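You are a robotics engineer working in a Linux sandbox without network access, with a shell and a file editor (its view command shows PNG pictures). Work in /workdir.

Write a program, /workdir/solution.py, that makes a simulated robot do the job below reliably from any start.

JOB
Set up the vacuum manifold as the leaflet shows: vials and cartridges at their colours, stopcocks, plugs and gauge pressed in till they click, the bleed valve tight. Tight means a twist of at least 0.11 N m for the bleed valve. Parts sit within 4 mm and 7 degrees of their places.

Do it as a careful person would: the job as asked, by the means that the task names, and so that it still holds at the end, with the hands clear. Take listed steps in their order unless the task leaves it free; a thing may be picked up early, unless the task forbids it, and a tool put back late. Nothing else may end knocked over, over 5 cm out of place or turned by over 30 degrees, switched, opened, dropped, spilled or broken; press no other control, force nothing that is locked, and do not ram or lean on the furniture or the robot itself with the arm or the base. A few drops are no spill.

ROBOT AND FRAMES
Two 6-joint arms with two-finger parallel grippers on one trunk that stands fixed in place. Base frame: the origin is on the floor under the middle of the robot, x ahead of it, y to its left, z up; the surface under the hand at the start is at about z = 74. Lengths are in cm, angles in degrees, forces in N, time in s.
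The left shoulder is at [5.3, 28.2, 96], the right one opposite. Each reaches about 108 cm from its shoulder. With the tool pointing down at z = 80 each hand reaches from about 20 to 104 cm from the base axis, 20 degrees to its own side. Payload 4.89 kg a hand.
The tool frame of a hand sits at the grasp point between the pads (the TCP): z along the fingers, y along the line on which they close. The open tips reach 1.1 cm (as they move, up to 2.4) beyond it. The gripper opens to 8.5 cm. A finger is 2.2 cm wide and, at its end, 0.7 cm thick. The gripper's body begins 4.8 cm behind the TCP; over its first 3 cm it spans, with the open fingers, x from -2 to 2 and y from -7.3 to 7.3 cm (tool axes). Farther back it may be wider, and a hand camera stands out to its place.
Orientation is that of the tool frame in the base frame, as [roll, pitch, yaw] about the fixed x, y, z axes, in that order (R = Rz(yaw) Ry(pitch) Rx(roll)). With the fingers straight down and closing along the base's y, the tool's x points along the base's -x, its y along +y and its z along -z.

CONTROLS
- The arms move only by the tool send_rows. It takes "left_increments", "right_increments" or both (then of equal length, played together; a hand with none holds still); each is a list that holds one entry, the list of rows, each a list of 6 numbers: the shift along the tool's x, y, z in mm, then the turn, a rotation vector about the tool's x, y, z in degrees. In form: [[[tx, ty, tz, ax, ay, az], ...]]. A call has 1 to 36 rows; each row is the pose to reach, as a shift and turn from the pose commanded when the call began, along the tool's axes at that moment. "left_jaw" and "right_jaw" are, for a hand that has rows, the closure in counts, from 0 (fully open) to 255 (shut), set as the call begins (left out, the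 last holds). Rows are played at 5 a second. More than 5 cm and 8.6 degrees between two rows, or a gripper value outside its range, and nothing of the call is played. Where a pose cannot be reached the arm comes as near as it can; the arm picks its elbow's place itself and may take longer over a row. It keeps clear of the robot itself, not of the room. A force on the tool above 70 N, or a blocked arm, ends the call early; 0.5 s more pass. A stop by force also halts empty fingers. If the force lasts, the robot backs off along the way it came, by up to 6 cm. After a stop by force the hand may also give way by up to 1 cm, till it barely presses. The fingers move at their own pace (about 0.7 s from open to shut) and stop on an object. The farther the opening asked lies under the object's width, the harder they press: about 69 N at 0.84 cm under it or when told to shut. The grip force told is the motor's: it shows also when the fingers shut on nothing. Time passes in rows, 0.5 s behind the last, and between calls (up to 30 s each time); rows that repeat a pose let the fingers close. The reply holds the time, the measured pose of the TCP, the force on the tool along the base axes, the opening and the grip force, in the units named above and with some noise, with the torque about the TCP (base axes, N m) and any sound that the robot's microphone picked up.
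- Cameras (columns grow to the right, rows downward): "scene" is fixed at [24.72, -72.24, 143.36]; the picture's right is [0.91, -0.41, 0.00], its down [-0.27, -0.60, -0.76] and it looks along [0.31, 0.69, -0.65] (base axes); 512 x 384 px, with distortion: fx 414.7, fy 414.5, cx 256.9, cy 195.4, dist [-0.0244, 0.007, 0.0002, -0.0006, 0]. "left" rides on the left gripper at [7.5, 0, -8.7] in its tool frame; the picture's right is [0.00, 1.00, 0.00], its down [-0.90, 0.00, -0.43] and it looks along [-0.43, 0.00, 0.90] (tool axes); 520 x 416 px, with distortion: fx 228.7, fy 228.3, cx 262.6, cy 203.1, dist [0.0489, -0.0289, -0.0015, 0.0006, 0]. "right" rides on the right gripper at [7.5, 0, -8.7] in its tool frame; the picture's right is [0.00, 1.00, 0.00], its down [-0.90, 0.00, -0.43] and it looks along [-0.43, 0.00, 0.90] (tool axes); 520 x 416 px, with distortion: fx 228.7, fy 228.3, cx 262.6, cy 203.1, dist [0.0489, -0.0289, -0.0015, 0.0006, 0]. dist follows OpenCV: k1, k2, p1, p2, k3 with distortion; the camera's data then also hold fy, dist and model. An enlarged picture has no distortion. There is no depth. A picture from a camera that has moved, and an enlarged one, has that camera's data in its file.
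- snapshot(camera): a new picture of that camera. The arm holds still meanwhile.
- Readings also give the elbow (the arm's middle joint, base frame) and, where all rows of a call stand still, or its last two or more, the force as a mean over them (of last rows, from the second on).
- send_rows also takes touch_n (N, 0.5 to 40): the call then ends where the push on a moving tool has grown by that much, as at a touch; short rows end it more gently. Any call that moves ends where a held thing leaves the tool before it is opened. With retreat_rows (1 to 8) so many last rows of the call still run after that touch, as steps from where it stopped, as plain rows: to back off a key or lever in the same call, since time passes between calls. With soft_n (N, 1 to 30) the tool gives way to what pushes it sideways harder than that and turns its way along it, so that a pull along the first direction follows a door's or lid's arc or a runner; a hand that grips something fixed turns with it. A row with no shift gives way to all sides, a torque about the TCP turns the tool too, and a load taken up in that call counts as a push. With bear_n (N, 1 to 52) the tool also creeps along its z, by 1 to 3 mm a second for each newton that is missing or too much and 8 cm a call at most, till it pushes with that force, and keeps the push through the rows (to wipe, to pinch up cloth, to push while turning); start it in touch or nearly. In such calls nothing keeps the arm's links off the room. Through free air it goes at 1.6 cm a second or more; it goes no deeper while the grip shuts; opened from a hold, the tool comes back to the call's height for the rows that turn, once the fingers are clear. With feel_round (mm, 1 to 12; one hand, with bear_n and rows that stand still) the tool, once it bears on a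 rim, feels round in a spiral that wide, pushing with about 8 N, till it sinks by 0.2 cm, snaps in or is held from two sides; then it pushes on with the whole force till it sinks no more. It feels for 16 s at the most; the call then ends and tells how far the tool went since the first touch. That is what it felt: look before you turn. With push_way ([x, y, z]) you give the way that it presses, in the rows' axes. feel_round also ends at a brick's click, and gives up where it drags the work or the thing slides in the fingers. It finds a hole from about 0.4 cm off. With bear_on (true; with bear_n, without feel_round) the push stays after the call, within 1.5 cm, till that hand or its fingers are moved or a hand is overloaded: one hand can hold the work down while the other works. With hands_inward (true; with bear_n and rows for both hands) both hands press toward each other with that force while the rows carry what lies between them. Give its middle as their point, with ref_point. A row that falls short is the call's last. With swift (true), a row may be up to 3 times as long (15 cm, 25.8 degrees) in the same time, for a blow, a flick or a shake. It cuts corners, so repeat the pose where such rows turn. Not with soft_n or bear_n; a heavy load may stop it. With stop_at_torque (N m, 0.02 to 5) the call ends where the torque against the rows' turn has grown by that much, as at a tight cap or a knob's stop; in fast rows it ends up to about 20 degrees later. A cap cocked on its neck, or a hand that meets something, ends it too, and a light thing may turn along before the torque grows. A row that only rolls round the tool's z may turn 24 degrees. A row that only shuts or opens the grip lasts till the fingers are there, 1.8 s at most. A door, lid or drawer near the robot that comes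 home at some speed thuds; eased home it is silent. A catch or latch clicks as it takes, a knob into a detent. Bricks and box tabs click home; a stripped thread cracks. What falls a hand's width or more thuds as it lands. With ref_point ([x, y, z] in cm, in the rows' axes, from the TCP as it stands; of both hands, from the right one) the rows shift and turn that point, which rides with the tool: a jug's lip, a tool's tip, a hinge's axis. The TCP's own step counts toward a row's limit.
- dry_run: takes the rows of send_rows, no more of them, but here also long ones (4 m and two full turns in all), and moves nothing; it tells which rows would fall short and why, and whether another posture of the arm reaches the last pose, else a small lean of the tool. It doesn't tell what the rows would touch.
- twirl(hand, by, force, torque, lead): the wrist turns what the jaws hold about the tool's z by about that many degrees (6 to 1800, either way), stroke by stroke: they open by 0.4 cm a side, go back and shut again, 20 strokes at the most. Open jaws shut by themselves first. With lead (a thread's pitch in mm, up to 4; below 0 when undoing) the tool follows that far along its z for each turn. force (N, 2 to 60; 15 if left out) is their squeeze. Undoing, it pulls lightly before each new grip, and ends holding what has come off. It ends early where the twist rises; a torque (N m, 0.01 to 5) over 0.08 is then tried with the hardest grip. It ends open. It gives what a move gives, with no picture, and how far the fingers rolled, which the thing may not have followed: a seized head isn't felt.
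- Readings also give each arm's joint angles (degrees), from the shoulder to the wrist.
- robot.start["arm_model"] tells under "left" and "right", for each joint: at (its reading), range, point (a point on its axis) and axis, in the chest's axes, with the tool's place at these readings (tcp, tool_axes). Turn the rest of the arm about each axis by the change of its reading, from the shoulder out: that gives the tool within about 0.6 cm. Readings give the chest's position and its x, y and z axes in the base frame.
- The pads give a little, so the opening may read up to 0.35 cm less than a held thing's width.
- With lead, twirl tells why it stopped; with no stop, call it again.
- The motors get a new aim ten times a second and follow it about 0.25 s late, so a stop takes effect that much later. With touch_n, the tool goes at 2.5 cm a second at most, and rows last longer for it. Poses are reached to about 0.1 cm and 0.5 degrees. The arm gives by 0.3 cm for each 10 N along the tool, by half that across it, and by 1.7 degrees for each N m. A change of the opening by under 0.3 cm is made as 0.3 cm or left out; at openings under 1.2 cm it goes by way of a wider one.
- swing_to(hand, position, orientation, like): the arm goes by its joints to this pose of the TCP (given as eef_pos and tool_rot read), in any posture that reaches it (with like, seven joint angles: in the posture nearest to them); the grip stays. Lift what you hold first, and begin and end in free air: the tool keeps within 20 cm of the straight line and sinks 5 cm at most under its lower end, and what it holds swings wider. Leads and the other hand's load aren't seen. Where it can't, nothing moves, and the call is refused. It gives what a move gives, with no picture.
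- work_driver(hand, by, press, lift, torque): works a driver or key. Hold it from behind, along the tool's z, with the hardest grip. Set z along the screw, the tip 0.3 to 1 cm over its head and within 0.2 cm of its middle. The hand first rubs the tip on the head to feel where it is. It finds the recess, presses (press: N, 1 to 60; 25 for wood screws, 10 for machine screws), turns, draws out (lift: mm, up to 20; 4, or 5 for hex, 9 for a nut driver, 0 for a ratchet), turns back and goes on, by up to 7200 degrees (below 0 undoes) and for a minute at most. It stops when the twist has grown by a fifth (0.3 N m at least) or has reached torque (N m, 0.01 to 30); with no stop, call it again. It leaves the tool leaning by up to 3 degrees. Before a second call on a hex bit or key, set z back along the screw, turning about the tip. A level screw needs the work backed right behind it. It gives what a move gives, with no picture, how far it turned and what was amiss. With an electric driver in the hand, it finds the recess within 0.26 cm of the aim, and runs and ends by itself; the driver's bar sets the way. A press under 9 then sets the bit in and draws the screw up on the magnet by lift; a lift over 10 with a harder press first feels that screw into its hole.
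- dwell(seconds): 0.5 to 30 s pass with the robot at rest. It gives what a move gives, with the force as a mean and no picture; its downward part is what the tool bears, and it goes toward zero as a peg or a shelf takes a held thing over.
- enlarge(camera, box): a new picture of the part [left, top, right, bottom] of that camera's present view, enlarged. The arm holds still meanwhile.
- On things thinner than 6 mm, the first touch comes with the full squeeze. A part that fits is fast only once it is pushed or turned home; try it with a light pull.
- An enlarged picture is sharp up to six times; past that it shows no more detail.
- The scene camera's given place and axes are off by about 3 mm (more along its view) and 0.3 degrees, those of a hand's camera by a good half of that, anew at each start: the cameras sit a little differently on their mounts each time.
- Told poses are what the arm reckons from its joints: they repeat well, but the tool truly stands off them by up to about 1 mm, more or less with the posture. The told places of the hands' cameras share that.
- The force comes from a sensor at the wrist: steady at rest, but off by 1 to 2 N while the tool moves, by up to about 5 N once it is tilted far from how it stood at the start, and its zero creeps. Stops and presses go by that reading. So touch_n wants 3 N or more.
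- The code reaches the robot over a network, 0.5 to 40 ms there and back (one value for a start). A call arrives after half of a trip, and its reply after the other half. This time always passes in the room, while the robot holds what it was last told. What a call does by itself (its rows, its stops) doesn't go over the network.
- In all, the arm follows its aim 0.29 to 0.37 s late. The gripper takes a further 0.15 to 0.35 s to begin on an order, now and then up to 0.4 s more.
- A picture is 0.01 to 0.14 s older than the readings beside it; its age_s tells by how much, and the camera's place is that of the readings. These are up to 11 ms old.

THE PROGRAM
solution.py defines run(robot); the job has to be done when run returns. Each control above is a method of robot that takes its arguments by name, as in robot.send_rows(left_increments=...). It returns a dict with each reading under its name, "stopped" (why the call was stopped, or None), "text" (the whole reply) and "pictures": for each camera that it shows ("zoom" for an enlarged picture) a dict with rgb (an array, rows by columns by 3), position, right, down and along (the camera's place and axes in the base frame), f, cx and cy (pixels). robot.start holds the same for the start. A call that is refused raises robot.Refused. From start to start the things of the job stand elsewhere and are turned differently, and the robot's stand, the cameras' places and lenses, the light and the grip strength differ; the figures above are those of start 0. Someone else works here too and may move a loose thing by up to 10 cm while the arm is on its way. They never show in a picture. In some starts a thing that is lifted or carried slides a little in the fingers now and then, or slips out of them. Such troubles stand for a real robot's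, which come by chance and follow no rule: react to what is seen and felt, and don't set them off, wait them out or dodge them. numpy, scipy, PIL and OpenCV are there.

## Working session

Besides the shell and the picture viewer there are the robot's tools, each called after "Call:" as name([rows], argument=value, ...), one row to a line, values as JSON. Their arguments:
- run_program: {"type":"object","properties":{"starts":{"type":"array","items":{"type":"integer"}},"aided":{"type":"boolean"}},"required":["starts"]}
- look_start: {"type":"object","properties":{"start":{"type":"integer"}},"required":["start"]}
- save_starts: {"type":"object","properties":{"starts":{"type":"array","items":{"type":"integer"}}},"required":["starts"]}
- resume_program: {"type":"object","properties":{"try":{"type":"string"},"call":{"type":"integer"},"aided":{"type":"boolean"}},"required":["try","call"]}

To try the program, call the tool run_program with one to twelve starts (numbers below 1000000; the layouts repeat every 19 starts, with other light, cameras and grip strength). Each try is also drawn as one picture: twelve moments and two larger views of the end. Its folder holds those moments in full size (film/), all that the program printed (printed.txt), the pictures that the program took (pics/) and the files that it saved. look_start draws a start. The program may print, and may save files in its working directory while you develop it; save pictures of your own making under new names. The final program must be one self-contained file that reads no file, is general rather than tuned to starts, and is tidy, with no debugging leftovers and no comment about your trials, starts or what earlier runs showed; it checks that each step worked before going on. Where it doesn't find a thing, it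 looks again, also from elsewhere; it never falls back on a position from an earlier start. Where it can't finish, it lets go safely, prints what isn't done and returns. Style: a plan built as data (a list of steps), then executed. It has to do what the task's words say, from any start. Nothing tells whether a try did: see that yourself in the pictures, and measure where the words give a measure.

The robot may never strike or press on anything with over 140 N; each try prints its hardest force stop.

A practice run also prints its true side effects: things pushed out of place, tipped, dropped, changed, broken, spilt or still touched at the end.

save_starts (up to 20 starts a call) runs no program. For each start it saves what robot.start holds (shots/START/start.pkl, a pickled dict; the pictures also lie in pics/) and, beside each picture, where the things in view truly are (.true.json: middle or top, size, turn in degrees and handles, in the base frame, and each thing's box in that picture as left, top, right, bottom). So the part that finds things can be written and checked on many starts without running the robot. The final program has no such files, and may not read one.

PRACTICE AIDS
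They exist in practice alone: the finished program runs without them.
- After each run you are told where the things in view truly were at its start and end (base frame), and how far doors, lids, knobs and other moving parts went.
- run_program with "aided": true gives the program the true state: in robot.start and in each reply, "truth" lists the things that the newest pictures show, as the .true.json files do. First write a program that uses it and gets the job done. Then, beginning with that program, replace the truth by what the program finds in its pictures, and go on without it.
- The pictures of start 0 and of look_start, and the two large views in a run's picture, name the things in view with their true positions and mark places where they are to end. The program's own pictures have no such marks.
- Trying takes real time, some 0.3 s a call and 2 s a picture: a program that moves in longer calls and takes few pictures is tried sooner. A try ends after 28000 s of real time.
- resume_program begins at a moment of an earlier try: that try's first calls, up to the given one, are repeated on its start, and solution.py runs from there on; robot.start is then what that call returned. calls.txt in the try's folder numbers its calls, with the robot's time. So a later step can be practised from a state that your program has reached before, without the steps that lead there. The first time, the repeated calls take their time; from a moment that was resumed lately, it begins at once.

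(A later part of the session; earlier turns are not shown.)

```bash
cd /workdir && cat src/d_*.py; cat dbg.py
```

```text
# ---------------------------------------------------------------- the arms

OPEN = 8.5
GIVE = np.array([0.015, 0.015, 0.03])
DOWN = np.diag([-1.0, 1.0, -1.0])
MOUNT = Pose(turn(Y, -25.53) @ turn(Z, 90), (7.5, 0, -8.7))
WIDE = 132, 30, 392, 238
FINGER_BOXES = (100, 220, 230, 324), (295, 220, 425, 324)


class Trouble(Exception):
    """A step can't go on as it was planned."""


def tip_at(gap):
    """How far the fingertips reach beyond the TCP at this opening."""
    return np.sqrt(5.75 ** 2 - (gap / 2 - 0.57) ** 2) - 3.3


@functools.lru_cache(None)
def hand_shape(gap):
    """The gripper in the tool's frame; its hull takes in the camera too."""
    half, tip = gap / 2, tip_at(gap)
    pieces = [Box(span(2.0), span(3.8), (-10, -4.8), None), Box(span(2.0), span(6.3 + 0.12 * gap), (-9.5, -5.8), None),
              Box((-5.4, -2.0), span(2.2), (-11.8, -8.1), None), Rod(3.8, (-20, -9.5), None)]
    for s in (-1, 1):
        for wide, inner, outer, back, front in ((1.1, 0, 0.7, 3.75, 0), (0.75, 0.7, 1.4, 3.75, 0.8), (1.4, 0.3, 2.1, 4.4, 3.5),
                                                (1.6, 0.8, 3.2, 5.1, 4.4), (1.95, 1.5, 4.0, tip + 5.8, 5.1)):
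            pieces.append(Box(span(wide), sorted((s * (half + inner), s * (half + outer))), (tip - back, tip - front), None))
    shape, camera = Shape(pieces), Shape([Box((2.0, 9.8), span(2.2), (-11.2, -8.1), None)])
    fine, coarse = shape.skin(0.4), shape.skin(1.2)
    points = np.vstack([fine[fine[:, 2] > tip - 3], coarse[coarse[:, 2] <= tip - 3], camera.skin(1.2)])
    shape.hull = points[shape.distance(points) > -0.01]
    return shape


def finger_shape():
    """The edges of the open fingers that a hand's camera sees."""
    shape = Shape([Box((0, 0), (0, 0), (0, 0), None)])
    rows = []
    for s in (-1, 1):
        for a, b, outward, paint in (((1.1, 4.405, 0.7), (1.1, 4.405, -2.56), -Y, "light"),
                                     ((1.1, 4.89, -0.9), (1.1, 4.89, -2.56), Y, "light"),
                                     ((1.1, 4.455, -2.66), (1.1, 4.84, -2.66), -Z, "light"),
                                     ((-0.7, 4.27, 1.1), (0.7, 4.27, 1.1), Z, "dark"),
                                     ((-1.1, 4.27, 0.7), (-1.1, 4.27, -1.9), -X, "dark")):
            a, b, outward = np.array([a, b, outward]) * [1, s, 1]
            rows += [np.r_[a + (b - a) * share, unit(b - a), unit(MOUNT.p - a), outward,
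                           PAINTS.index(paint), np.linalg.norm(b - a) / 12, 1] for share in (np.arange(12) + 0.5) / 12]
    shape.edges = np.array(rows)
    return shape


def clearance(points, things, far=3.0):
    """How far the points keep from the things, up to far."""
    least, columns = far, np.ascontiguousarray(points.T)
    for thing in things:
        shape, pose = thing.shape, thing.pose
        off = pose.R.T @ columns - (pose.p @ pose.R + shape.middle)[:, None]
        inside = np.abs(off) < ((shape.high - shape.low) / 2 + least)[:, None]
        near = inside[0] & inside[1] & inside[2]
        if near.any():
            least = min(least, shape.distance(off[:, near].T + shape.middle).min())
        if least <= 0:
            break
    return least


class Chain:
    """An arm's joints, by the robot's own model of them."""

    def __init__(self, model, chest):
        self.live = np.linalg.norm(model["axis"], axis=1) > 0.5
        self.home, self.limits = np.array(model["at"])[self.live], np.array(model["range"])[self.live]
        self.axes = unit(np.array(model["axis"])[self.live]) @ chest.R.T
        self.points = chest(np.array(model["point"])[self.live])
        self.tool = chest @ Pose(np.array(model["tool_axes"]).T, model["tcp"])

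    def place(self, joints):
        """The tool's pose, and a point and the direction of each joint's axis."""
        moved, points, axes = Pose(), [], []
        turns = Rotation.from_rotvec(self.axes * np.radians(joints - self.home)[:, None]).as_matrix()
        for point, axis, R in zip(self.points, self.axes, turns):
            points.append(moved(point))
            axes.append(moved.R @ axis)
            moved = moved @ Pose(R, point - R @ point)
        return moved @ self.tool, np.array(points), np.array(axes)

    def solve(self, pose):
        """The joint angles for a pose, in the arm's usual posture and clear of their limits; or None."""
        joints = self.home.copy()
        level = swing(pose.R[:, 2], self.tool.R[:, 2]) @ pose.R
        joints[-1] += heading(self.tool.R.T @ level[:, 0]) * np.sign(self.axes[-1] @ self.tool.R[:, 2])
        for _ in range(25):
            now, points, axes = self.place(joints)
            error = np.r_[pose.p - now.p, 30 * Rotation.from_matrix(pose.R @ now.R.T).as_rotvec()]
            if np.linalg.norm(error) < 0.03:
                joints[-1] = wrap(joints[-1])
                inside = (joints > self.limits[:, 0] + 6) & (joints < self.limits[:, 1] - 6)
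                return joints if inside.all() and joints[2] > 14 and 15 < joints[4] < 165 else None
            slopes = np.c_[np.cross(axes, now.p - points), 30 * axes]
            step = np.degrees(slopes @ np.linalg.solve(slopes.T @ slopes + np.eye(6), error))
            joints += step * min(1, 25 / np.abs(step).max())
        return None

    def links(self, joints):
        """Points along the middle of the forearm and the wrist."""
        _, (*_, elbow, first, second, flange), axes = self.place(joints)
        points = elbow, first, second, second + axes[4] * (axes[4] @ (flange - second)), flange
        return np.vstack([np.linspace(a, b, 8) for a, b in zip(points, points[1:])])


class Arm:
    def __init__(self, robot, side):
        self.robot, self.side, self.sign = robot, side, 1 if side == "left" else -1
        start = robot.start
        self.chain = Chain(start["arm_model"][side], Pose(np.array(start["chest axes"]).T, start["chest position"]))
        self.clicked, self.tried, self.tare = False, [], np.zeros(3)
        self.read(start)
        self.lens, self.mount, self.balance = start["pictures"][side], MOUNT, np.ones(3)
        self.held = self.held_gap = self.dropped = None
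        self.parking = Pose(DOWN, (46, 58 * self.sign, 106))

    @property
    def parked(self):
        return self.pose.apart(self.parking)[0] < 2

    @property
    def part(self):
        """The held part, where it is now."""
        return self.held.at(self.pose @ self.held.pose)

    def holding(self, pose):
        """The pose of the tool that puts the held part at this pose."""
        return pose @ self.held.pose.inverse()

    def read(self, reply):
        reading = lambda name: np.array(reply[f"{self.side}_{name}"], float)
        self.pose = Pose(Rotation.from_euler("xyz", reading("tool_rot"), degrees=True).as_matrix(), reading("eef_pos"))
        self.gap, self.squeeze = float(reading("finger_gap")), float(reading("grasp_force"))
        self.force, self.torque = reading("ft_force"), reading("wrist_torque")
        self.joints = reading("joint angles")[self.chain.live]
        self.clicked |= any(sound in str(reply.get("heard")) for sound in ("snap", "click"))
        return reply

    def send(self, poses, gap=None, **options):
        """Plays the poses as rows, until one call is stopped."""
        if gap is not None:
            options[f"{self.side}_jaw"] = int(np.clip(round(255 * (1 - gap / OPEN)), 0, 255))
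        for first in range(0, len(poses), 36):
            steps = [self.pose.inverse() @ pose for pose in poses[first:first + 36]]
            rows = [np.r_[10 * s.p, Rotation.from_matrix(s.R).as_rotvec(degrees=True)].tolist() for s in steps]
            reply = self.read(self.robot.send_rows(**{f"{self.side}_increments": [rows]}, **options))
            if self.held and (self.squeeze < 5 or self.gap < 0.25):
                self.dropped, self.held = self.part, None
                raise Trouble(f"the {self.dropped.name} slipped out of the fingers")
            if self.held and self.held_gap and abs(self.gap - self.held_gap) > 0.25:
                self.held_gap = self.gap
                raise Trouble(f"the {self.held.name} has turned in the fingers")
            if reply["stopped"]:
                break
        return reply

    def follow(self, corners, pace=3.5, **options):
        """Moves in straight lines through the poses, by so many cm a row, and slower toward the end."""
        poses = [self.pose]
        for pose in corners:
            distance, degrees = poses[-1].apart(pose)
            count = max(1, int(np.ceil(max(distance / pace, degrees / 7))))
            poses += [poses[-1].toward(pose, (k + 1) / count) for k in range(count)]
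        return self.send(poses[1:-1] + [poses[-2].toward(poses[-1], 0.7), poses[-1], poses[-1]], **options)

    def move(self, *corners, **options):
        """Like follow, through free air."""
        reply = self.follow(corners, **options)
        if not reply["stopped"] and self.pose.apart(corners[-1])[0] > 0.12:
            reply = self.follow(corners[-1:], **options)
        if reply["stopped"] or self.pose.apart(corners[-1])[0] > 0.8:
            raise Trouble(f"the {self.side} arm was stopped short ({reply['stopped']})")

    def grip(self, gap):
        self.send([self.pose] * 3, gap)

    @property
    def load(self):
        return self.force - self.tare

    def lean(self, push):
        """Shifts the tool by as much as brings it nearer to pushing straight down with this force; tells whether the arm is free."""
        give = self.pose.R @ np.diag(GIVE) @ self.pose.R.T
        along = give[2] if self.load[2] > 2 else Z * give[2, 2]
        reply = self.send([self.pose.moved(give @ (self.load * [1, 1, 0]) + along * (self.load[2] - push))] * 3)
        return not reply["stopped"] and "leant on" not in reply["text"]

    def room(self, pose, things, gap, held=None, far=3.0):
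        """How far the hand at this pose, with what it holds, keeps from the things."""
        points = hand_shape(round(gap, 1)).hull
        if held:
            points = np.vstack([points, held.pose(held.shape.hull)])
        near = [t for t in things if np.linalg.norm(t.middle - pose.p) < t.shape.reach + 22 + far]
        return clearance(pose(points), near, far)

    def reach(self, pose, things):
        """The joint angles for a pose if the arm keeps off itself, the trunk, the table and the things there; or None."""
        joints = self.chain.solve(pose)
        if joints is not None and 25 < joints[4] < 140:
            links = self.chain.links(joints)
            off_trunk = (links[:, 0] + np.maximum(links[:, 2] - 92, 0)).min() > 23
            if off_trunk and links[:, 2].min() > TABLE + 10.3 and clearance(links, things, 9) > 8:
                return joints
        return None

    def route(self, goal, things):
        """A free way to the goal: up, across by the joints, and down."""
        carried = hand_shape(round(self.gap, 1)).hull
        if self.held:
            carried = np.vstack([carried, self.held.pose(self.held.shape.hull)])
        here = self.pose
        tight = min(self.room(pose, things, self.gap, self.held) for pose in (here, goal))
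        for height, back in itertools.product((6, 11, 16, 23, 29), (0, 0.6)):
            ends = [pose.moved((Z - back * X) * max(TABLE + height - pose(carried)[:, 2].min(), 0)) for pose in (here, goal)]
            first, last = (self.chain.solve(pose) for pose in ends)
            if last is None:
                continue
            first = self.joints if first is None else np.r_[first[:-1], self.joints[-1] + wrap(first[-1] - self.joints[-1])]
            count = int(max(np.abs(last - first).max() / 12, ends[0].apart(ends[1])[0] / 5)) + 1
            across = [self.chain.place(joints)[0] for joints in np.linspace(first, last, count + 1)[1:-1]]
            upright = [a.toward(b, share) for a, b in ((here, ends[0]), (goal, ends[1])) for share in (0.25, 0.5, 0.75, 1)]
            if (all(self.room(pose, things, self.gap, self.held) > min(tight - 0.1, 0.8) for pose in upright)
                    and all(pose(carried)[:, 2].min() > TABLE + 4 and self.room(pose, things, self.gap, self.held) > 2
                            for pose in across)):
                return [pose for pose in [ends[0], *across, ends[1]] if pose.apart(here)[0] + pose.apart(here)[1] > 0.3] + [goal]
        raise Trouble(f"the {self.side} arm finds no free way")

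    def travel(self, goal, things, **options):
        self.move(*self.route(goal, things), **options)

    def picture(self, box):
        return self.robot.enlarge(camera=self.side, box=[int(v) for v in box])["pictures"]["zoom"]

    def look(self, box=WIDE):
        blocks = [Thing("hand", self.pose, hand_shape(round(self.gap, 1)))] + ([self.part] if self.held else [])
        return View(self.picture(box), self.pose @ self.mount, self.balance, blocks)

    def look_at(self, point, half):
        """A view that is enlarged to show so many cm round the point."""
        local = (self.pose @ self.mount).local(point)
        size = np.array(self.lens["rgb"].shape[1::-1])
        at = local[:2] / local[2] * self.lens["f"] + [self.lens["cx"], self.lens["cy"]]
        reach = size * np.clip(half * self.lens["f"] / local[2] / size[1], 0.09, 0.3)
        at = np.clip(at, reach, size - reach)
        return self.look(np.r_[at - reach, at + reach])

    def calibrate(self):
        """Finds how the camera truly sits on the hand from the open fingers, and its colour cast from the table."""
        pictures = [self.picture(box) for box in FINGER_BOXES]
        views = [View(picture, MOUNT) for picture in pictures]
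        fingers = Thing("fingers", Pose(), finger_shape())
        shifts, scores = grid(*[(0.6, 0.06)] * 3), 0
        for view in views:
            points, _, normal, paints, lengths = view.outline(fingers)
            at, across = view.project(points[:, None] + shifts), 4 * normal[:, None]
            scores = scores + lengths @ view.contrast(at - across, at + across, paints)
        fingers = fit(fingers.at(Pose(p=shifts[scores.argmax()])), views, (), (1, 1, 1, 0.2, 0.2, 0.3), (0.08, 0.06, 0.04, 0.04))
        if fingers.match > 0.3:
            self.mount = fingers.pose.inverse() @ MOUNT


# ---- dev only
np.set_printoptions(precision=2,suppress=True,linewidth=200)
import pickle,os,re,time
_print=print
def print(*a,**k):
    k.pop('flush',None)
    with open('log.txt','a') as f: _print(*a,file=f,**k)
    if isinstance(a[0],str) and a[0].startswith(('Not done','The manifold')): _print(*a,'recoveries',_nr[0],flush=True)
BENCH=[]; _bi=Bench.__init__
def _init(self,robot): BENCH.append(self); _bi(self,robot)
Bench.__init__=_init
_n=[0]; VERB=[True]; TRUTH=[]
def _crop(view,things,size=360):
    s=size/view.size[0]; im=cv2.resize(view.raw[:,:,::-1],None,fx=s,fy=s,interpolation=cv2.INTER_AREA); im=(255*(im/255.)**.8).astype(np.uint8)
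    for t,c in zip(things,((0,255,255),(255,0,255))):
        for a in view.outline(t)[1]: cv2.circle(im,tuple(np.round(((a+.5)*s-.5)*16).astype(int)),12,c,-1,cv2.LINE_AA,4)
    return im
def note(tag,arm,view,a,b):
    _n[0]+=1; d=arm.pose.R.T@(b.pose.p-a.pose.p); r=arm.pose.R.T@Rotation.from_matrix(b.pose.R@a.pose.R.T).as_rotvec(degrees=True)
    tr=[t for t in TRUTH if np.linalg.norm(b.middle-t['centre'])<1.5 and b.kind in t['name']]
    print(f' [{_n[0]}] {tag} {b.name} m{b.match:.2f} tip shift',d,'turn',r.round(1),('err %s tilt %.0f/%s'%(b.middle-tr[0]['centre'],angle(b.axis,Z),tr[0]['tilt'])+(' yaw %.0f/%.0f'%(heading(b.pose.R[:,0]),wrap(tr[0].get('yaw')-90)) if b.kind=='stopcock' else '')) if tr else '')
    pk=lambda t:(t.name,t.pose.R,t.pose.p)
    with open('notes.pkl','ab') as f: pickle.dump(dict(n=_n[0],tag=tag,pic={k:view.picture[k] for k in('f','cx','cy','position')},cam=(view.camera.R,view.camera.p),bal=view.balance,tool=(arm.pose.R,arm.pose.p),gap=arm.gap,a=pk(a),b=pk(b),truth=list(TRUTH),things=[pk(t) for t in BENCH[0].things()]),f)
    im=_crop(view,[a,b]); cv2.putText(im,f'{_n[0]} {tag}',(4,16),0,.55,(0,255,0),1); cv2.imwrite(f'n{_n[0]:03d}.png',im)
_STD=tuple(f'{s}_{k}' for s in('left','right') for k in('eef_pos','tool_rot','ft_force','wrist_torque','finger_gap','grasp_force','joint angles','elbow','mean force'))+('clock','chest','left joints','right joints')
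_read=Arm.read
def read(self,reply):
    _read(self,reply)
    extra=[l.replace("the force on the tool changed by as much as was asked; the commanded pose now lies on the row's line, as far along as the tool got",'TOUCH') for l in reply['text'].split('\n') if l.strip() and not l.startswith(_STD+('stops so far',))]
    if extra or VERB[0]==2: print('   t%.0f'%reply['clock'],self.side[0],self.pose.p,'F',self.force.round(1),'gap %.2f/%.0fN'%(self.gap,reply[self.side+'_grasp_force']),'|',' / '.join(extra)[:300])
    return reply
Arm.read=read
def picture(self,box):
    r=self.robot.enlarge(camera=self.side,box=[int(v) for v in box]); TRUTH[:]=r.get('truth') or []
    return r['pictures']['zoom']
Arm.picture=picture
def state(arm,tag=''):
    print('   ',tag,('tip %s'%(arm.pose@arm.held.pose).p) if arm.held else 'tcp %s'%arm.pose.p,'L',arm.load.round(1),'gap %.2f/%.0f'%(arm.gap,arm.squeeze))
def show(bench):
    for t in bench.things(): print('  ',t.name,t.middle,'tilt %.0f m%.2f'%(angle(t.axis,Z),t.match))

def describe(p):
    t=p.part.pose@p.grasp.pose; g=p.goal.pose@p.grasp.pose
    print('  >',p.arm.side,p.part.name,p.part.middle,'tilt %.0f ->'%angle(p.part.axis,Z),'SEAT' if p.goal.final else 'REST %s'%p.goal.pose.p,'c%.1f slant %.0f handtilt %.0f>%.0f ex%d'%(p.cost,angle(p.grasp.pose.R[:,2],-Z),angle(t.R[:,2],-Z),angle(g.R[:,2],-Z),len(p.exit)),flush=True)

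def START():
    m=re.search(r'start(\d+)',os.getcwd()); return int(m.group(1)) if m else -1
_plan=build_plan; SUB={}
def build_plan(strip):
    print(os.getcwd(),strip); show(BENCH[0])
    return [s for s in _plan(strip) if s.part.split()[-1] in SUB.get(START(),(s.part.split()[-1],))]
_rec=recover; _nr=[0]
def recover(bench):
    _nr[0]+=1; print('!! RECOVER',_nr[0],flush=True)
    if _nr[0]>(30 if START() in DROPS else 12): raise SystemExit
    _rec(bench)
_pm=plan_move
def plan_move(*a):
    t=time.process_time(); p=_pm(*a); t=time.process_time()-t
    if t>5: print('   plan %.0fs'%t)
    return p

DROPS={}; DIST={}; _dropped=set(); _rng=np.random.default_rng(START()+1000); _take=take; _travel=Arm.travel; _armed=[None]
def take(bench,pick):
    _take(bench,pick); key=(pick.part.name,bench.wanted[pick.part.name]); p=DROPS.get(START(),0)
    if isinstance(p,dict): p=p.get(pick.part.kind,p.get('*',0))
    _armed[0]=_rng.uniform(*DIST.get(START(),(2,18))) if key not in _dropped and _rng.random()<p else None
    _dropped.add(key)
def travel(self,goal,things,**o):
    d,_armed[0]=_armed[0],None
    if d is None or not self.held: return _travel(self,goal,things,**o)
    poses=[self.pose]
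    for pose in self.route(goal,things):
        a,b=poses[-1].apart(pose); n=max(1,int(np.ceil(max(a/3.5,b/7)))); poses+=[poses[-1].toward(pose,(k+1)/n) for k in range(n)]
    way=np.cumsum([a.apart(b)[0] for a,b in zip(poses,poses[1:])]); k=min(int(np.searchsorted(way,d)),max(len(poses)-5,1)); k=max(k,1)
    self.send(poses[1:k+1]); print('  DROP',self.held.name,self.part.middle)
    self.send(poses[k+1:k+4] or [self.pose]*3,min(self.gap+1.2,OPEN)); self.send([self.pose]*2)
Arm.travel=travel
_persist=persist
def persist(bench,action,*a):
    if START() not in DROPS or not a: return _persist(bench,action,*a)
    if not bench.named(a[0].base): return True
    troubles=0; last=None
    for _ in range(16):
        try:
            if action(bench,*a): return True
        except (Trouble,bench.robot.Refused) as t:
            print(f'  {t}'); troubles+=1
            if str(t).startswith(('no ','there is no')):
                with open(f'fail{_nr[0]}.pkl','wb') as f: pickle.dump(dict(things=[(x.name,x.pose.R,x.pose.p) for x in bench.things()],loose=[x in bench.loose for x in bench.things()],step=a[0].label,npic=_np[0],mount={s:(r.mount.R,r.mount.p,r.balance) for s,r in bench.arms.items()}),f)
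                troubles+=2
            recover(bench)
            if troubles>=6: break
    print('  FAILED',a[0].label); return True
_np=[0]; _pic=Arm.picture
def picture(self,box): _np[0]+=1; return _pic(self,box)
Arm.picture=picture
```

```bash
cd /workdir && cat src/a_*.py
```

```text
"""Sets up the vacuum manifold with two arms, by the leaflet's steps.

Things are found by fitting the outlines of simple shape models to pictures of
the hand cameras. Lengths are in cm, angles in degrees, forces in N.
"""
import functools
import itertools
from collections import namedtuple

import cv2
import numpy as np
from scipy import ndimage
from scipy.spatial.transform import Rotation

# ---------------------------------------------------------------- geometry

X, Y, Z = np.eye(3)
TABLE = 74.0


def unit(v):
    v = np.asarray(v, float)
    return v / np.maximum(np.linalg.norm(v, axis=-1, keepdims=True), 1e-9)


def turn(axis, degrees):
    return Rotation.from_rotvec(unit(axis) * np.radians(degrees)).as_matrix()


def angle(a, b):
    return float(np.degrees(np.arccos(np.clip(unit(a) @ unit(b), -1, 1))))


def heading(v):
    return float(np.degrees(np.arctan2(v[1], v[0])))


def wrap(degrees):
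    return (degrees + 180) % 360 - 180


def swing(a, b):
    """The smallest rotation that takes direction a to direction b."""
    axis = np.cross(unit(a), unit(b))
    if np.linalg.norm(axis) < 1e-8:
        axis = np.cross(a, X if abs(a[0]) < 0.9 else Y)
    return turn(axis, angle(a, b))


class Pose:
    """A rigid placement: rotation R and origin p."""

    def __init__(self, R=None, p=(0, 0, 0)):
        self.R = np.eye(3) if R is None else np.asarray(R, float)
        self.p = np.asarray(p, float)

    def __matmul__(self, other):
        return Pose(self.R @ other.R, self.R @ other.p + self.p)

    def __call__(self, points):
        return np.asarray(points, float) @ self.R.T + self.p

    def local(self, points):
        return (np.asarray(points, float) - self.p) @ self.R

    def inverse(self):
        return Pose(self.R.T, -self.R.T @ self.p)

    def moved(self, shift):
        return Pose(self.R, self.p + shift)

    def turned(self, R, about):
        return Pose(R @ self.R, R @ (self.p - about) + about)

    def toward(self, other, share):
        spin = Rotation.from_matrix(self.R.T @ other.R).as_rotvec()
        return Pose(self.R @ Rotation.from_rotvec(spin * share).as_matrix(),
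                    self.p + (other.p - self.p) * share)

    def apart(self, other):
        """Distance and angle to another pose."""
        spin = Rotation.from_matrix(self.R.T @ other.R).magnitude()
        return float(np.linalg.norm(other.p - self.p)), float(np.degrees(spin))


# ------------------------------------------------------------ shape models

COLOURS = ("red", "yellow", "green", "blue")
HUES = {"red": (358, 13), "orange": (24, 12), "yellow": (49, 12), "green": (133, 30), "blue": (224, 20)}
PAINTS = ("any", "light", "dark", "colour") + tuple(HUES)

# Paint says how a piece stands out from what is around it; None: it is not looked for.
Box = namedtuple("Box", "x y z paint")
Rod = namedtuple("Rod", "r z paint at", defaults=((0, 0),))
Band = namedtuple("Band", "r z paint at", defaults=((0, 0),))
Disc = namedtuple("Disc", "r z paint at facing", defaults=((0, 0), Z))
Patch = namedtuple("Patch", "x y z paint facing", defaults=(Z,))


def span(half, middle=0.0):
    return middle - half, middle + half


class Shape:
    """Boxes and upright rods, with bands, discs and patches painted on them."""

    def __init__(self, pieces, step=0.25, face=None):
        self.pieces, self.step, self.face = pieces, step, face
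        boxes = [p for p in pieces if isinstance(p, Box)]
        rods = [p for p in pieces if isinstance(p, Rod)]
        self.boxes = np.array([[b.x, b.y, b.z] for b in boxes], float).reshape(-1, 3, 2)
        self.rods = np.array([[*r.at, r.r, *r.z] for r in rods], float).reshape(-1, 5)
        x, y, r, z0, z1 = self.rods.T
        ends = np.vstack([self.boxes[:, :, 0], self.boxes[:, :, 1], np.c_[x - r, y - r, z0], np.c_[x + r, y + r, z1]])
        self.low, self.high = ends.min(0), ends.max(0)
        self.middle = (self.low + self.high) / 2
        self.reach = np.linalg.norm(self.high - self.low) / 2
        self.sided = [p for p in pieces if isinstance(p, (Rod, Band)) and p.paint]
        self.holes = [p for p in pieces if isinstance(p, Disc) and p.paint == "dark"]
        self.edges = self._edges()
        cores = [np.linspace([*r.at, r.z[0] + 0.1], [*r.at, r.z[1] - 0.1], 4) for r in rods if r.z[1] - r.z[0] > 0.5]
        cores += [np.linspace(np.mean(b[:3], 1) - Y * np.ptp(b.y) * 0.45, np.mean(b[:3], 1) + Y * np.ptp(b.y) * 0.45, 9) for b in boxes]
        self.core = np.vstack(cores)
        self.hull = self.skin(0.3 if self.reach < 5 else 1.2)

    def _edges(self):
        """Points on the edges: place, tangent, the two faces' normals, paint and length."""
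        rows = []

        def add(points, tangent, face_a, face_b, paint, length, mark):
            n = len(points)
            columns = [np.broadcast_to(c, (n, 3)) for c in (points, tangent, face_a, face_b)]
            rows.append(np.column_stack(columns + [np.tile([PAINTS.index(paint), length / n, mark], (n, 1))]))

        def line(a, b, face_a, face_b, paint, mark=0):
            length = np.linalg.norm(b - a)
            n = max(2, round(length / self.step))
            add(a + np.outer((np.arange(n) + 0.5) / n, b - a), unit(b - a), face_a, face_b, paint, length, mark)

        def circle(piece, z, face, mark):
            n = max(12, round(2 * np.pi * piece.r / min(self.step, 0.3)))
            a = np.arange(n) * 2 * np.pi / n
            out = np.c_[np.cos(a), np.sin(a), np.zeros(n)]
            faces = (face, out) if isinstance(piece, Disc) else (out, face)
            add(out * piece.r + [*piece.at, z], np.cross(Z, out), *faces, piece.paint, 2 * np.pi * piece.r, mark)

        for piece in self.pieces:
            if piece.paint is None:
                continue
            if isinstance(piece, Disc):
                circle(piece, piece.z, piece.facing, 1)
            elif isinstance(piece, (Rod, Band)):
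                for z, face in zip(piece.z, (-Z, Z)):
                    circle(piece, z, face, int(isinstance(piece, Band)))
            elif isinstance(piece, Patch):
                (x0, x1), (y0, y1) = piece.x, piece.y
                corners = np.array([[x0, y0, piece.z], [x1, y0, piece.z], [x1, y1, piece.z], [x0, y1, piece.z]], float)
                for i, out in enumerate((-Y, X, Y, -X)):
                    line(corners[i], corners[(i + 1) % 4], piece.facing, out, piece.paint, 1)
            else:
                limits = np.array(piece[:3], float)
                for k, s, t in itertools.product(range(3), (0, 1), (0, 1)):
                    i, j = (k + 1) % 3, (k + 2) % 3
                    ends = np.zeros((2, 3))
                    ends[:, k], ends[:, i], ends[:, j] = limits[k], limits[i, s], limits[j, t]
                    line(*ends, np.eye(3)[i] * (2 * s - 1), np.eye(3)[j] * (2 * t - 1), piece.paint)
        return np.vstack(rows) if rows else np.zeros((0, 15))

    def outline(self, eye):
        """The edges seen from eye, as rows of place, tangent, outward direction, paint and length."""
        e = self.edges
        sight = unit(eye - e[:, :3])
        facing, sees_b = (sight * e[:, 6:9]).sum(1), (sight * e[:, 9:12]).sum(1) > 0
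        mark = e[:, 14] > 0
        outward = e[:, 9:12] + e[:, 6:9] * ~mark[:, None]
        lengths = e[:, 13] * np.where(mark, np.minimum(facing / 0.3, 1), 1)
        raised = 0.2 * e[:, 6:9] * mark[:, None]
        rows = [np.c_[e[:, :6], outward, e[:, 12], lengths, raised][np.where(mark, facing > 0.08, (facing > 0) != sees_b)]]
        for piece in self.sided:
            dx, dy = eye[0] - piece.at[0], eye[1] - piece.at[1]
            distance = np.hypot(dx, dy)
            if distance > piece.r * 1.05:
                length = piece.z[1] - piece.z[0]
                n = max(2, round(length / min(self.step, 0.3)))
                a = np.repeat(np.arctan2(dy, dx) + np.arccos(piece.r / distance) * np.array([-1, 1]), n)
                side = np.zeros((2 * n, 14))
                side[:, 6], side[:, 7], side[:, 5] = np.cos(a), np.sin(a), 1
                side[:, :2] = side[:, 6:8] * piece.r + piece.at
                side[:, 2] = np.tile(piece.z[0] + (np.arange(n) + 0.5) * length / n, 2)
                side[:, 9:11] = PAINTS.index(piece.paint), length / n
                rows.append(side)
        rows = np.vstack(rows)
        return rows[~self.hides(rows[:, :3] + rows[:, 11:], eye, -0.04)]

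    def hides(self, points, eye, grow=0.0):
        """Which points the shape, grown by so much, hides from eye."""
        ray = eye - points
        ray = np.where(np.abs(ray) < 1e-9, 1e-9, ray)[:, None]
        start = points[:, None]
        a = (self.boxes[:, :, 0] - grow - start) / ray
        b = (self.boxes[:, :, 1] + grow - start) / ray
        enter, leave = np.minimum(a, b).max(2), np.maximum(a, b).min(2)
        hidden = ((enter < leave) & (leave > 0) & (enter < 1)).any(1)
        if len(self.rods):
            off = start[..., :2] - self.rods[:, :2]
            flat = (ray[..., :2] ** 2).sum(2)
            nearest = -(off * ray[..., :2]).sum(2) / flat
            inside = nearest ** 2 - ((off ** 2).sum(2) - (self.rods[:, 2] + grow) ** 2) / flat
            half = np.sqrt(np.maximum(inside, 0))
            a = (self.rods[:, 3] - grow - start[..., 2]) / ray[..., 2]
            b = (self.rods[:, 4] + grow - start[..., 2]) / ray[..., 2]
            enter = np.maximum(nearest - half, np.minimum(a, b))
            leave = np.minimum(nearest + half, np.maximum(a, b))
            hidden |= ((enter < leave) & (leave > 0) & (enter < 1)).any(1)
        return hidden

    def distance(self, points):
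        """The signed distance of points from the shape."""
        points = points[:, None]
        box = np.maximum(self.boxes[:, :, 0] - points, points - self.boxes[:, :, 1])
        radial = np.linalg.norm(points[..., :2] - self.rods[:, :2], axis=2) - self.rods[:, 2]
        rod = np.stack([radial, np.maximum(self.rods[:, 3] - points[..., 2], points[..., 2] - self.rods[:, 4])], 2)
        solid = np.hstack([np.linalg.norm(np.maximum(d, 0), axis=2) + np.minimum(d.max(2), 0) for d in (box, rod)]).min(1)
        for hole in self.holes:
            inside = hole.r + 0.1 - np.linalg.norm(points[:, 0, :2] - hole.at, axis=1)
            solid = np.maximum(solid, np.minimum(inside, points[:, 0, 2]))
        return solid

    def skin(self, step):
        """Points all over the surface."""
        def spaced(low, high):
            return np.linspace(low, high, max(2, int(np.ceil((high - low) / step)) + 1))

        points = []
        for limits in self.boxes:
            grid = np.stack(np.meshgrid(*[spaced(*pair) for pair in limits]), 3).reshape(-1, 3)
            points.append(grid[((grid == limits[:, 0]) | (grid == limits[:, 1])).any(1)])
        for x, y, r, z0, z1 in self.rods:
            a = np.linspace(0, 2 * np.pi, max(8, int(2 * np.pi * r / step)), endpoint=False)
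            points += [np.c_[x + r * np.cos(a), y + r * np.sin(a), np.full(len(a), z)] for z in spaced(z0, z1)]
        return np.vstack(points)


PITCH = 3.2
LEAFLET_LEAN, LEAFLET_FOOT = 31, 0.75
SLOTS = (-2 * PITCH, -PITCH, PITCH, 2 * PITCH)
END_SLOTS = (-3 * PITCH, 3 * PITCH)
PLATE_TOP, TANK_TOP = 0.98, 10.0
VALVE_PORT, GAUGE_PORT = np.array([-2.8, -16.7, 5.0]), np.array([2.8, -16.7, 5.0])
LID_UNDERSIDE, LID_TOP, LID_PORT = 0.8, 1.68, 2.3
CARRIER_FLOOR, CARRIER_TOP = 0.38, 4.18


def tank_shape(tank_x=3.6, tank_y=12.2, wall=0.6, plate_x=5.22, plate_y0=-19.07, plate_y1=13.02, plate_z=PLATE_TOP,
               block_x=4.58, block_y=-16.7, block_w=1.69, block_z=4.4, port_x=2.8, port_z=5.0, port_r=0.92,
               patch_x=-3.81, patch_y=1.2):
    pieces = [Box(span(plate_x), (plate_y0, plate_y1), (0, plate_z), None), Patch(span(plate_x), (plate_y0, plate_y1), plate_z, "light"),
              Box(span(block_x), span(block_w, block_y), (plate_z, block_z), "blue"),
              Box(span(0.5), (block_y, -tank_y), (2.2, 3.2), None)]
    for s in (-1, 1):
        pieces += [Box(span(wall / 2, s * (tank_x - wall / 2)), span(tank_y), (plate_z, TANK_TOP), None),
                   Box(span(tank_x), span(wall / 2, s * (tank_y - wall / 2)), (plate_z, TANK_TOP), None),
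                   Rod(port_r, (block_z, port_z), None, (s * port_x, block_y)),
                   Disc(port_r, port_z, "light", (s * port_x, block_y))]
    pieces += [Patch((-plate_x, patch_x), span(patch_y, y), plate_z, "colour") for y in SLOTS]
    return Shape(pieces, 0.3, Patch(span(block_x), span(block_w, block_y), block_z, "blue"))


def lid_shape(x=3.9, y=12.5, z0=LID_UNDERSIDE, z1=LID_TOP, port_z=LID_PORT, port_r=0.7, knob_r=0.85, knob_z=4.3):
    pieces = [Box(span(x), span(y), (z0, z1), None), Patch(span(x), span(y), z1, "light"),
              Box(span(2.9), span(11.4), (0, z0), None), Rod(knob_r, (z1, knob_z), "blue")]
    for at in SLOTS + END_SLOTS:
        pieces += [Rod(port_r, (z1, port_z), "any", (0, at))]
    return Shape(pieces, 0.6, pieces[1])


def carrier_shape(x=2.85, y=11.45, z=CARRIER_FLOOR, top_x=1.8, top_y=8.5, top_z=CARRIER_TOP, hole_r=0.97, knob_r=0.68, knob_z=8.6):
    pieces = [Box(span(x), span(y), (0, z), None), Patch(span(x), span(y), z, "light"), Patch(span(x), span(y), 0, "light", -Z),
              Box(span(top_x), span(top_y), (z, top_z), None), Patch(span(top_x), span(top_y), top_z, "any"),
              Rod(knob_r, (top_z, knob_z), "blue")]
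    return Shape(pieces + [Disc(hole_r, top_z, "dark", (0, at)) for at in SLOTS], 0.6, pieces[1])


def rack_shape(holes, pitch, y, top, hole_r, x=2.0, foot_x=2.79, foot_z=0.4, sheet=0.5):
    pieces = [Box(span(foot_x), span(y), (0, foot_z), None), Patch(span(foot_x), span(y), foot_z, "light"),
              Box(span(x), span(y), (top - sheet, top), None), Patch(span(x), span(y), top, "any")]
    pieces += [Box(span(x), span(0.2, s * (y - 0.2)), (foot_z, top - sheet), None) for s in (-1, 1)]
    pieces += [Disc(hole_r, top, "dark", (0, (i - (holes - 1) / 2) * pitch)) for i in range(holes)]
    return Shape(pieces, 0.6, pieces[3])


def cartridge_shape(colour, tip=1.0, r=0.78, band0=3.52, band1=6.52, flange_r=1.01, top=7.3, packing=2.4, bore=0.65):
    return Shape([Rod(0.24, (0, tip), "light"), Rod(r, (tip, packing), "light"), Rod(r, (packing, top - 0.15), None),
                  Band(r + 0.01, (band0, band1), colour), Rod(flange_r, (top - 0.15, top), "light"), Disc(bore, top, "any")])


def vial_shape(colour, r=0.87, band0=4.38, band1=7.15, top=7.4):
    return Shape([Rod(r, (0, band0), "any"), Rod(r, (band0, top), None), Band(r + 0.01, (band0, band1), colour),
                  Disc(r + 0.02, top, "any")])


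def stopcock_shape(stem=2.13, stem_r=0.25, r=0.65, top=4.7, lever_x=1.23, lever_y=0.26, lever0=2.42, lever1=4.06):
    return Shape([Rod(stem_r, (0, stem), "light"), Rod(r, (stem, top), "light"), Disc(r, top, "any"), Disc(0.26, top - 0.15, "any"),
                  Box((0.6, lever_x), span(lever_y), (lever0, lever1), "orange")], 0.2)


def plug_shape(stem=1.22, stem_r=0.25, r=0.69, top=3.2):
    return Shape([Rod(stem_r, (0, stem), "dark"), Rod(r, (stem, 3.03), "dark"), Rod(0.56, (3.03, top), None), Disc(0.56, top, "any")], 0.2)


def gauge_shape(stem=1.4, stem_r=0.33, neck=2.45, neck_r=0.7, r=2.06, rim=4.1, top=4.27, dial_r=1.91):
    return Shape([Rod(stem_r, (0, stem), "any"), Rod(neck_r, (stem, neck), "any"), Rod(r, (neck, rim), "any"),
                  Rod(dial_r, (rim, top), None), Disc(dial_r, top, "light"), Disc(0.15, top, "any"), Disc(r, neck, "light", facing=-Z),
                  Disc(neck_r, stem, "any", facing=-Z), Disc(stem_r, 0, "any", facing=-Z)], 0.3)


def valve_shape(stem=1.0, stem_r=0.36, neck=1.78, neck_r=0.6, r=1.29, top=3.03):
    return Shape([Rod(stem_r, (0, stem), "any"), Rod(neck_r, (stem, neck), "any"), Rod(r, (neck, top), "red")], 0.2)


def leaflet_shape(y=21.0, z=29.7):
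    sheet = Box((0, 0.3), span(y), (LEAFLET_FOOT, LEAFLET_FOOT + z), "light")
    return Shape([sheet, Box((0.02, 3), span(y - 0.1), (0, z), None)], 1.0, Patch((0.38, 0.39), span(y), 0.65, "light"))


SHAPES = {
    "leaflet": leaflet_shape(), "tank": tank_shape(), "lid": lid_shape(), "carrier": carrier_shape(),
    "vial rack": rack_shape(4, 4.4, 9.4, 3.6, 0.88), "cartridge rack": rack_shape(4, 4.4, 9.4, 1.78, 0.29),
    "stopcock rack": rack_shape(4, 4.4, 9.4, 2.97, 0.29), "plug rack": rack_shape(2, 4.4, 5.0, 1.98, 0.29),
    "gauge rack": rack_shape(2, 6.5, 7.1, 2.2, 0.44),
    "stopcock": stopcock_shape(), "plug": plug_shape(), "gauge": gauge_shape(), "valve": valve_shape(),
    **{f"{c} cartridge": cartridge_shape(c) for c in COLOURS}, **{f"{c} vial": vial_shape(c) for c in COLOURS},
}


class Thing:
    """A shape at a pose. A small part's origin is its tip, and its z axis points to its head."""

    def __init__(self, name, pose, shape=None):
        self.name, self.pose, self.shape = name, pose, shape or SHAPES[name]
        self.kind = name.split()[-1]
        self.match = self.score = self.seen = 0.0
        self.looked_at_by, self.fast = None, False

    def at(self, pose):
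        return Thing(self.name, pose, self.shape)

    @property
    def middle(self):
        return self.pose(self.shape.middle)

    @property
    def axis(self):
        return self.pose.R[:, 2]

    @property
    def bottom(self):
        return self.pose(self.shape.hull)[:, 2].min()

    def hides(self, points, eye, grow=0.0):
        return self.shape.hides(self.pose.local(points), self.pose.local(eye), grow)

    def distance(self, points):
        return self.shape.distance(self.pose.local(points))
```

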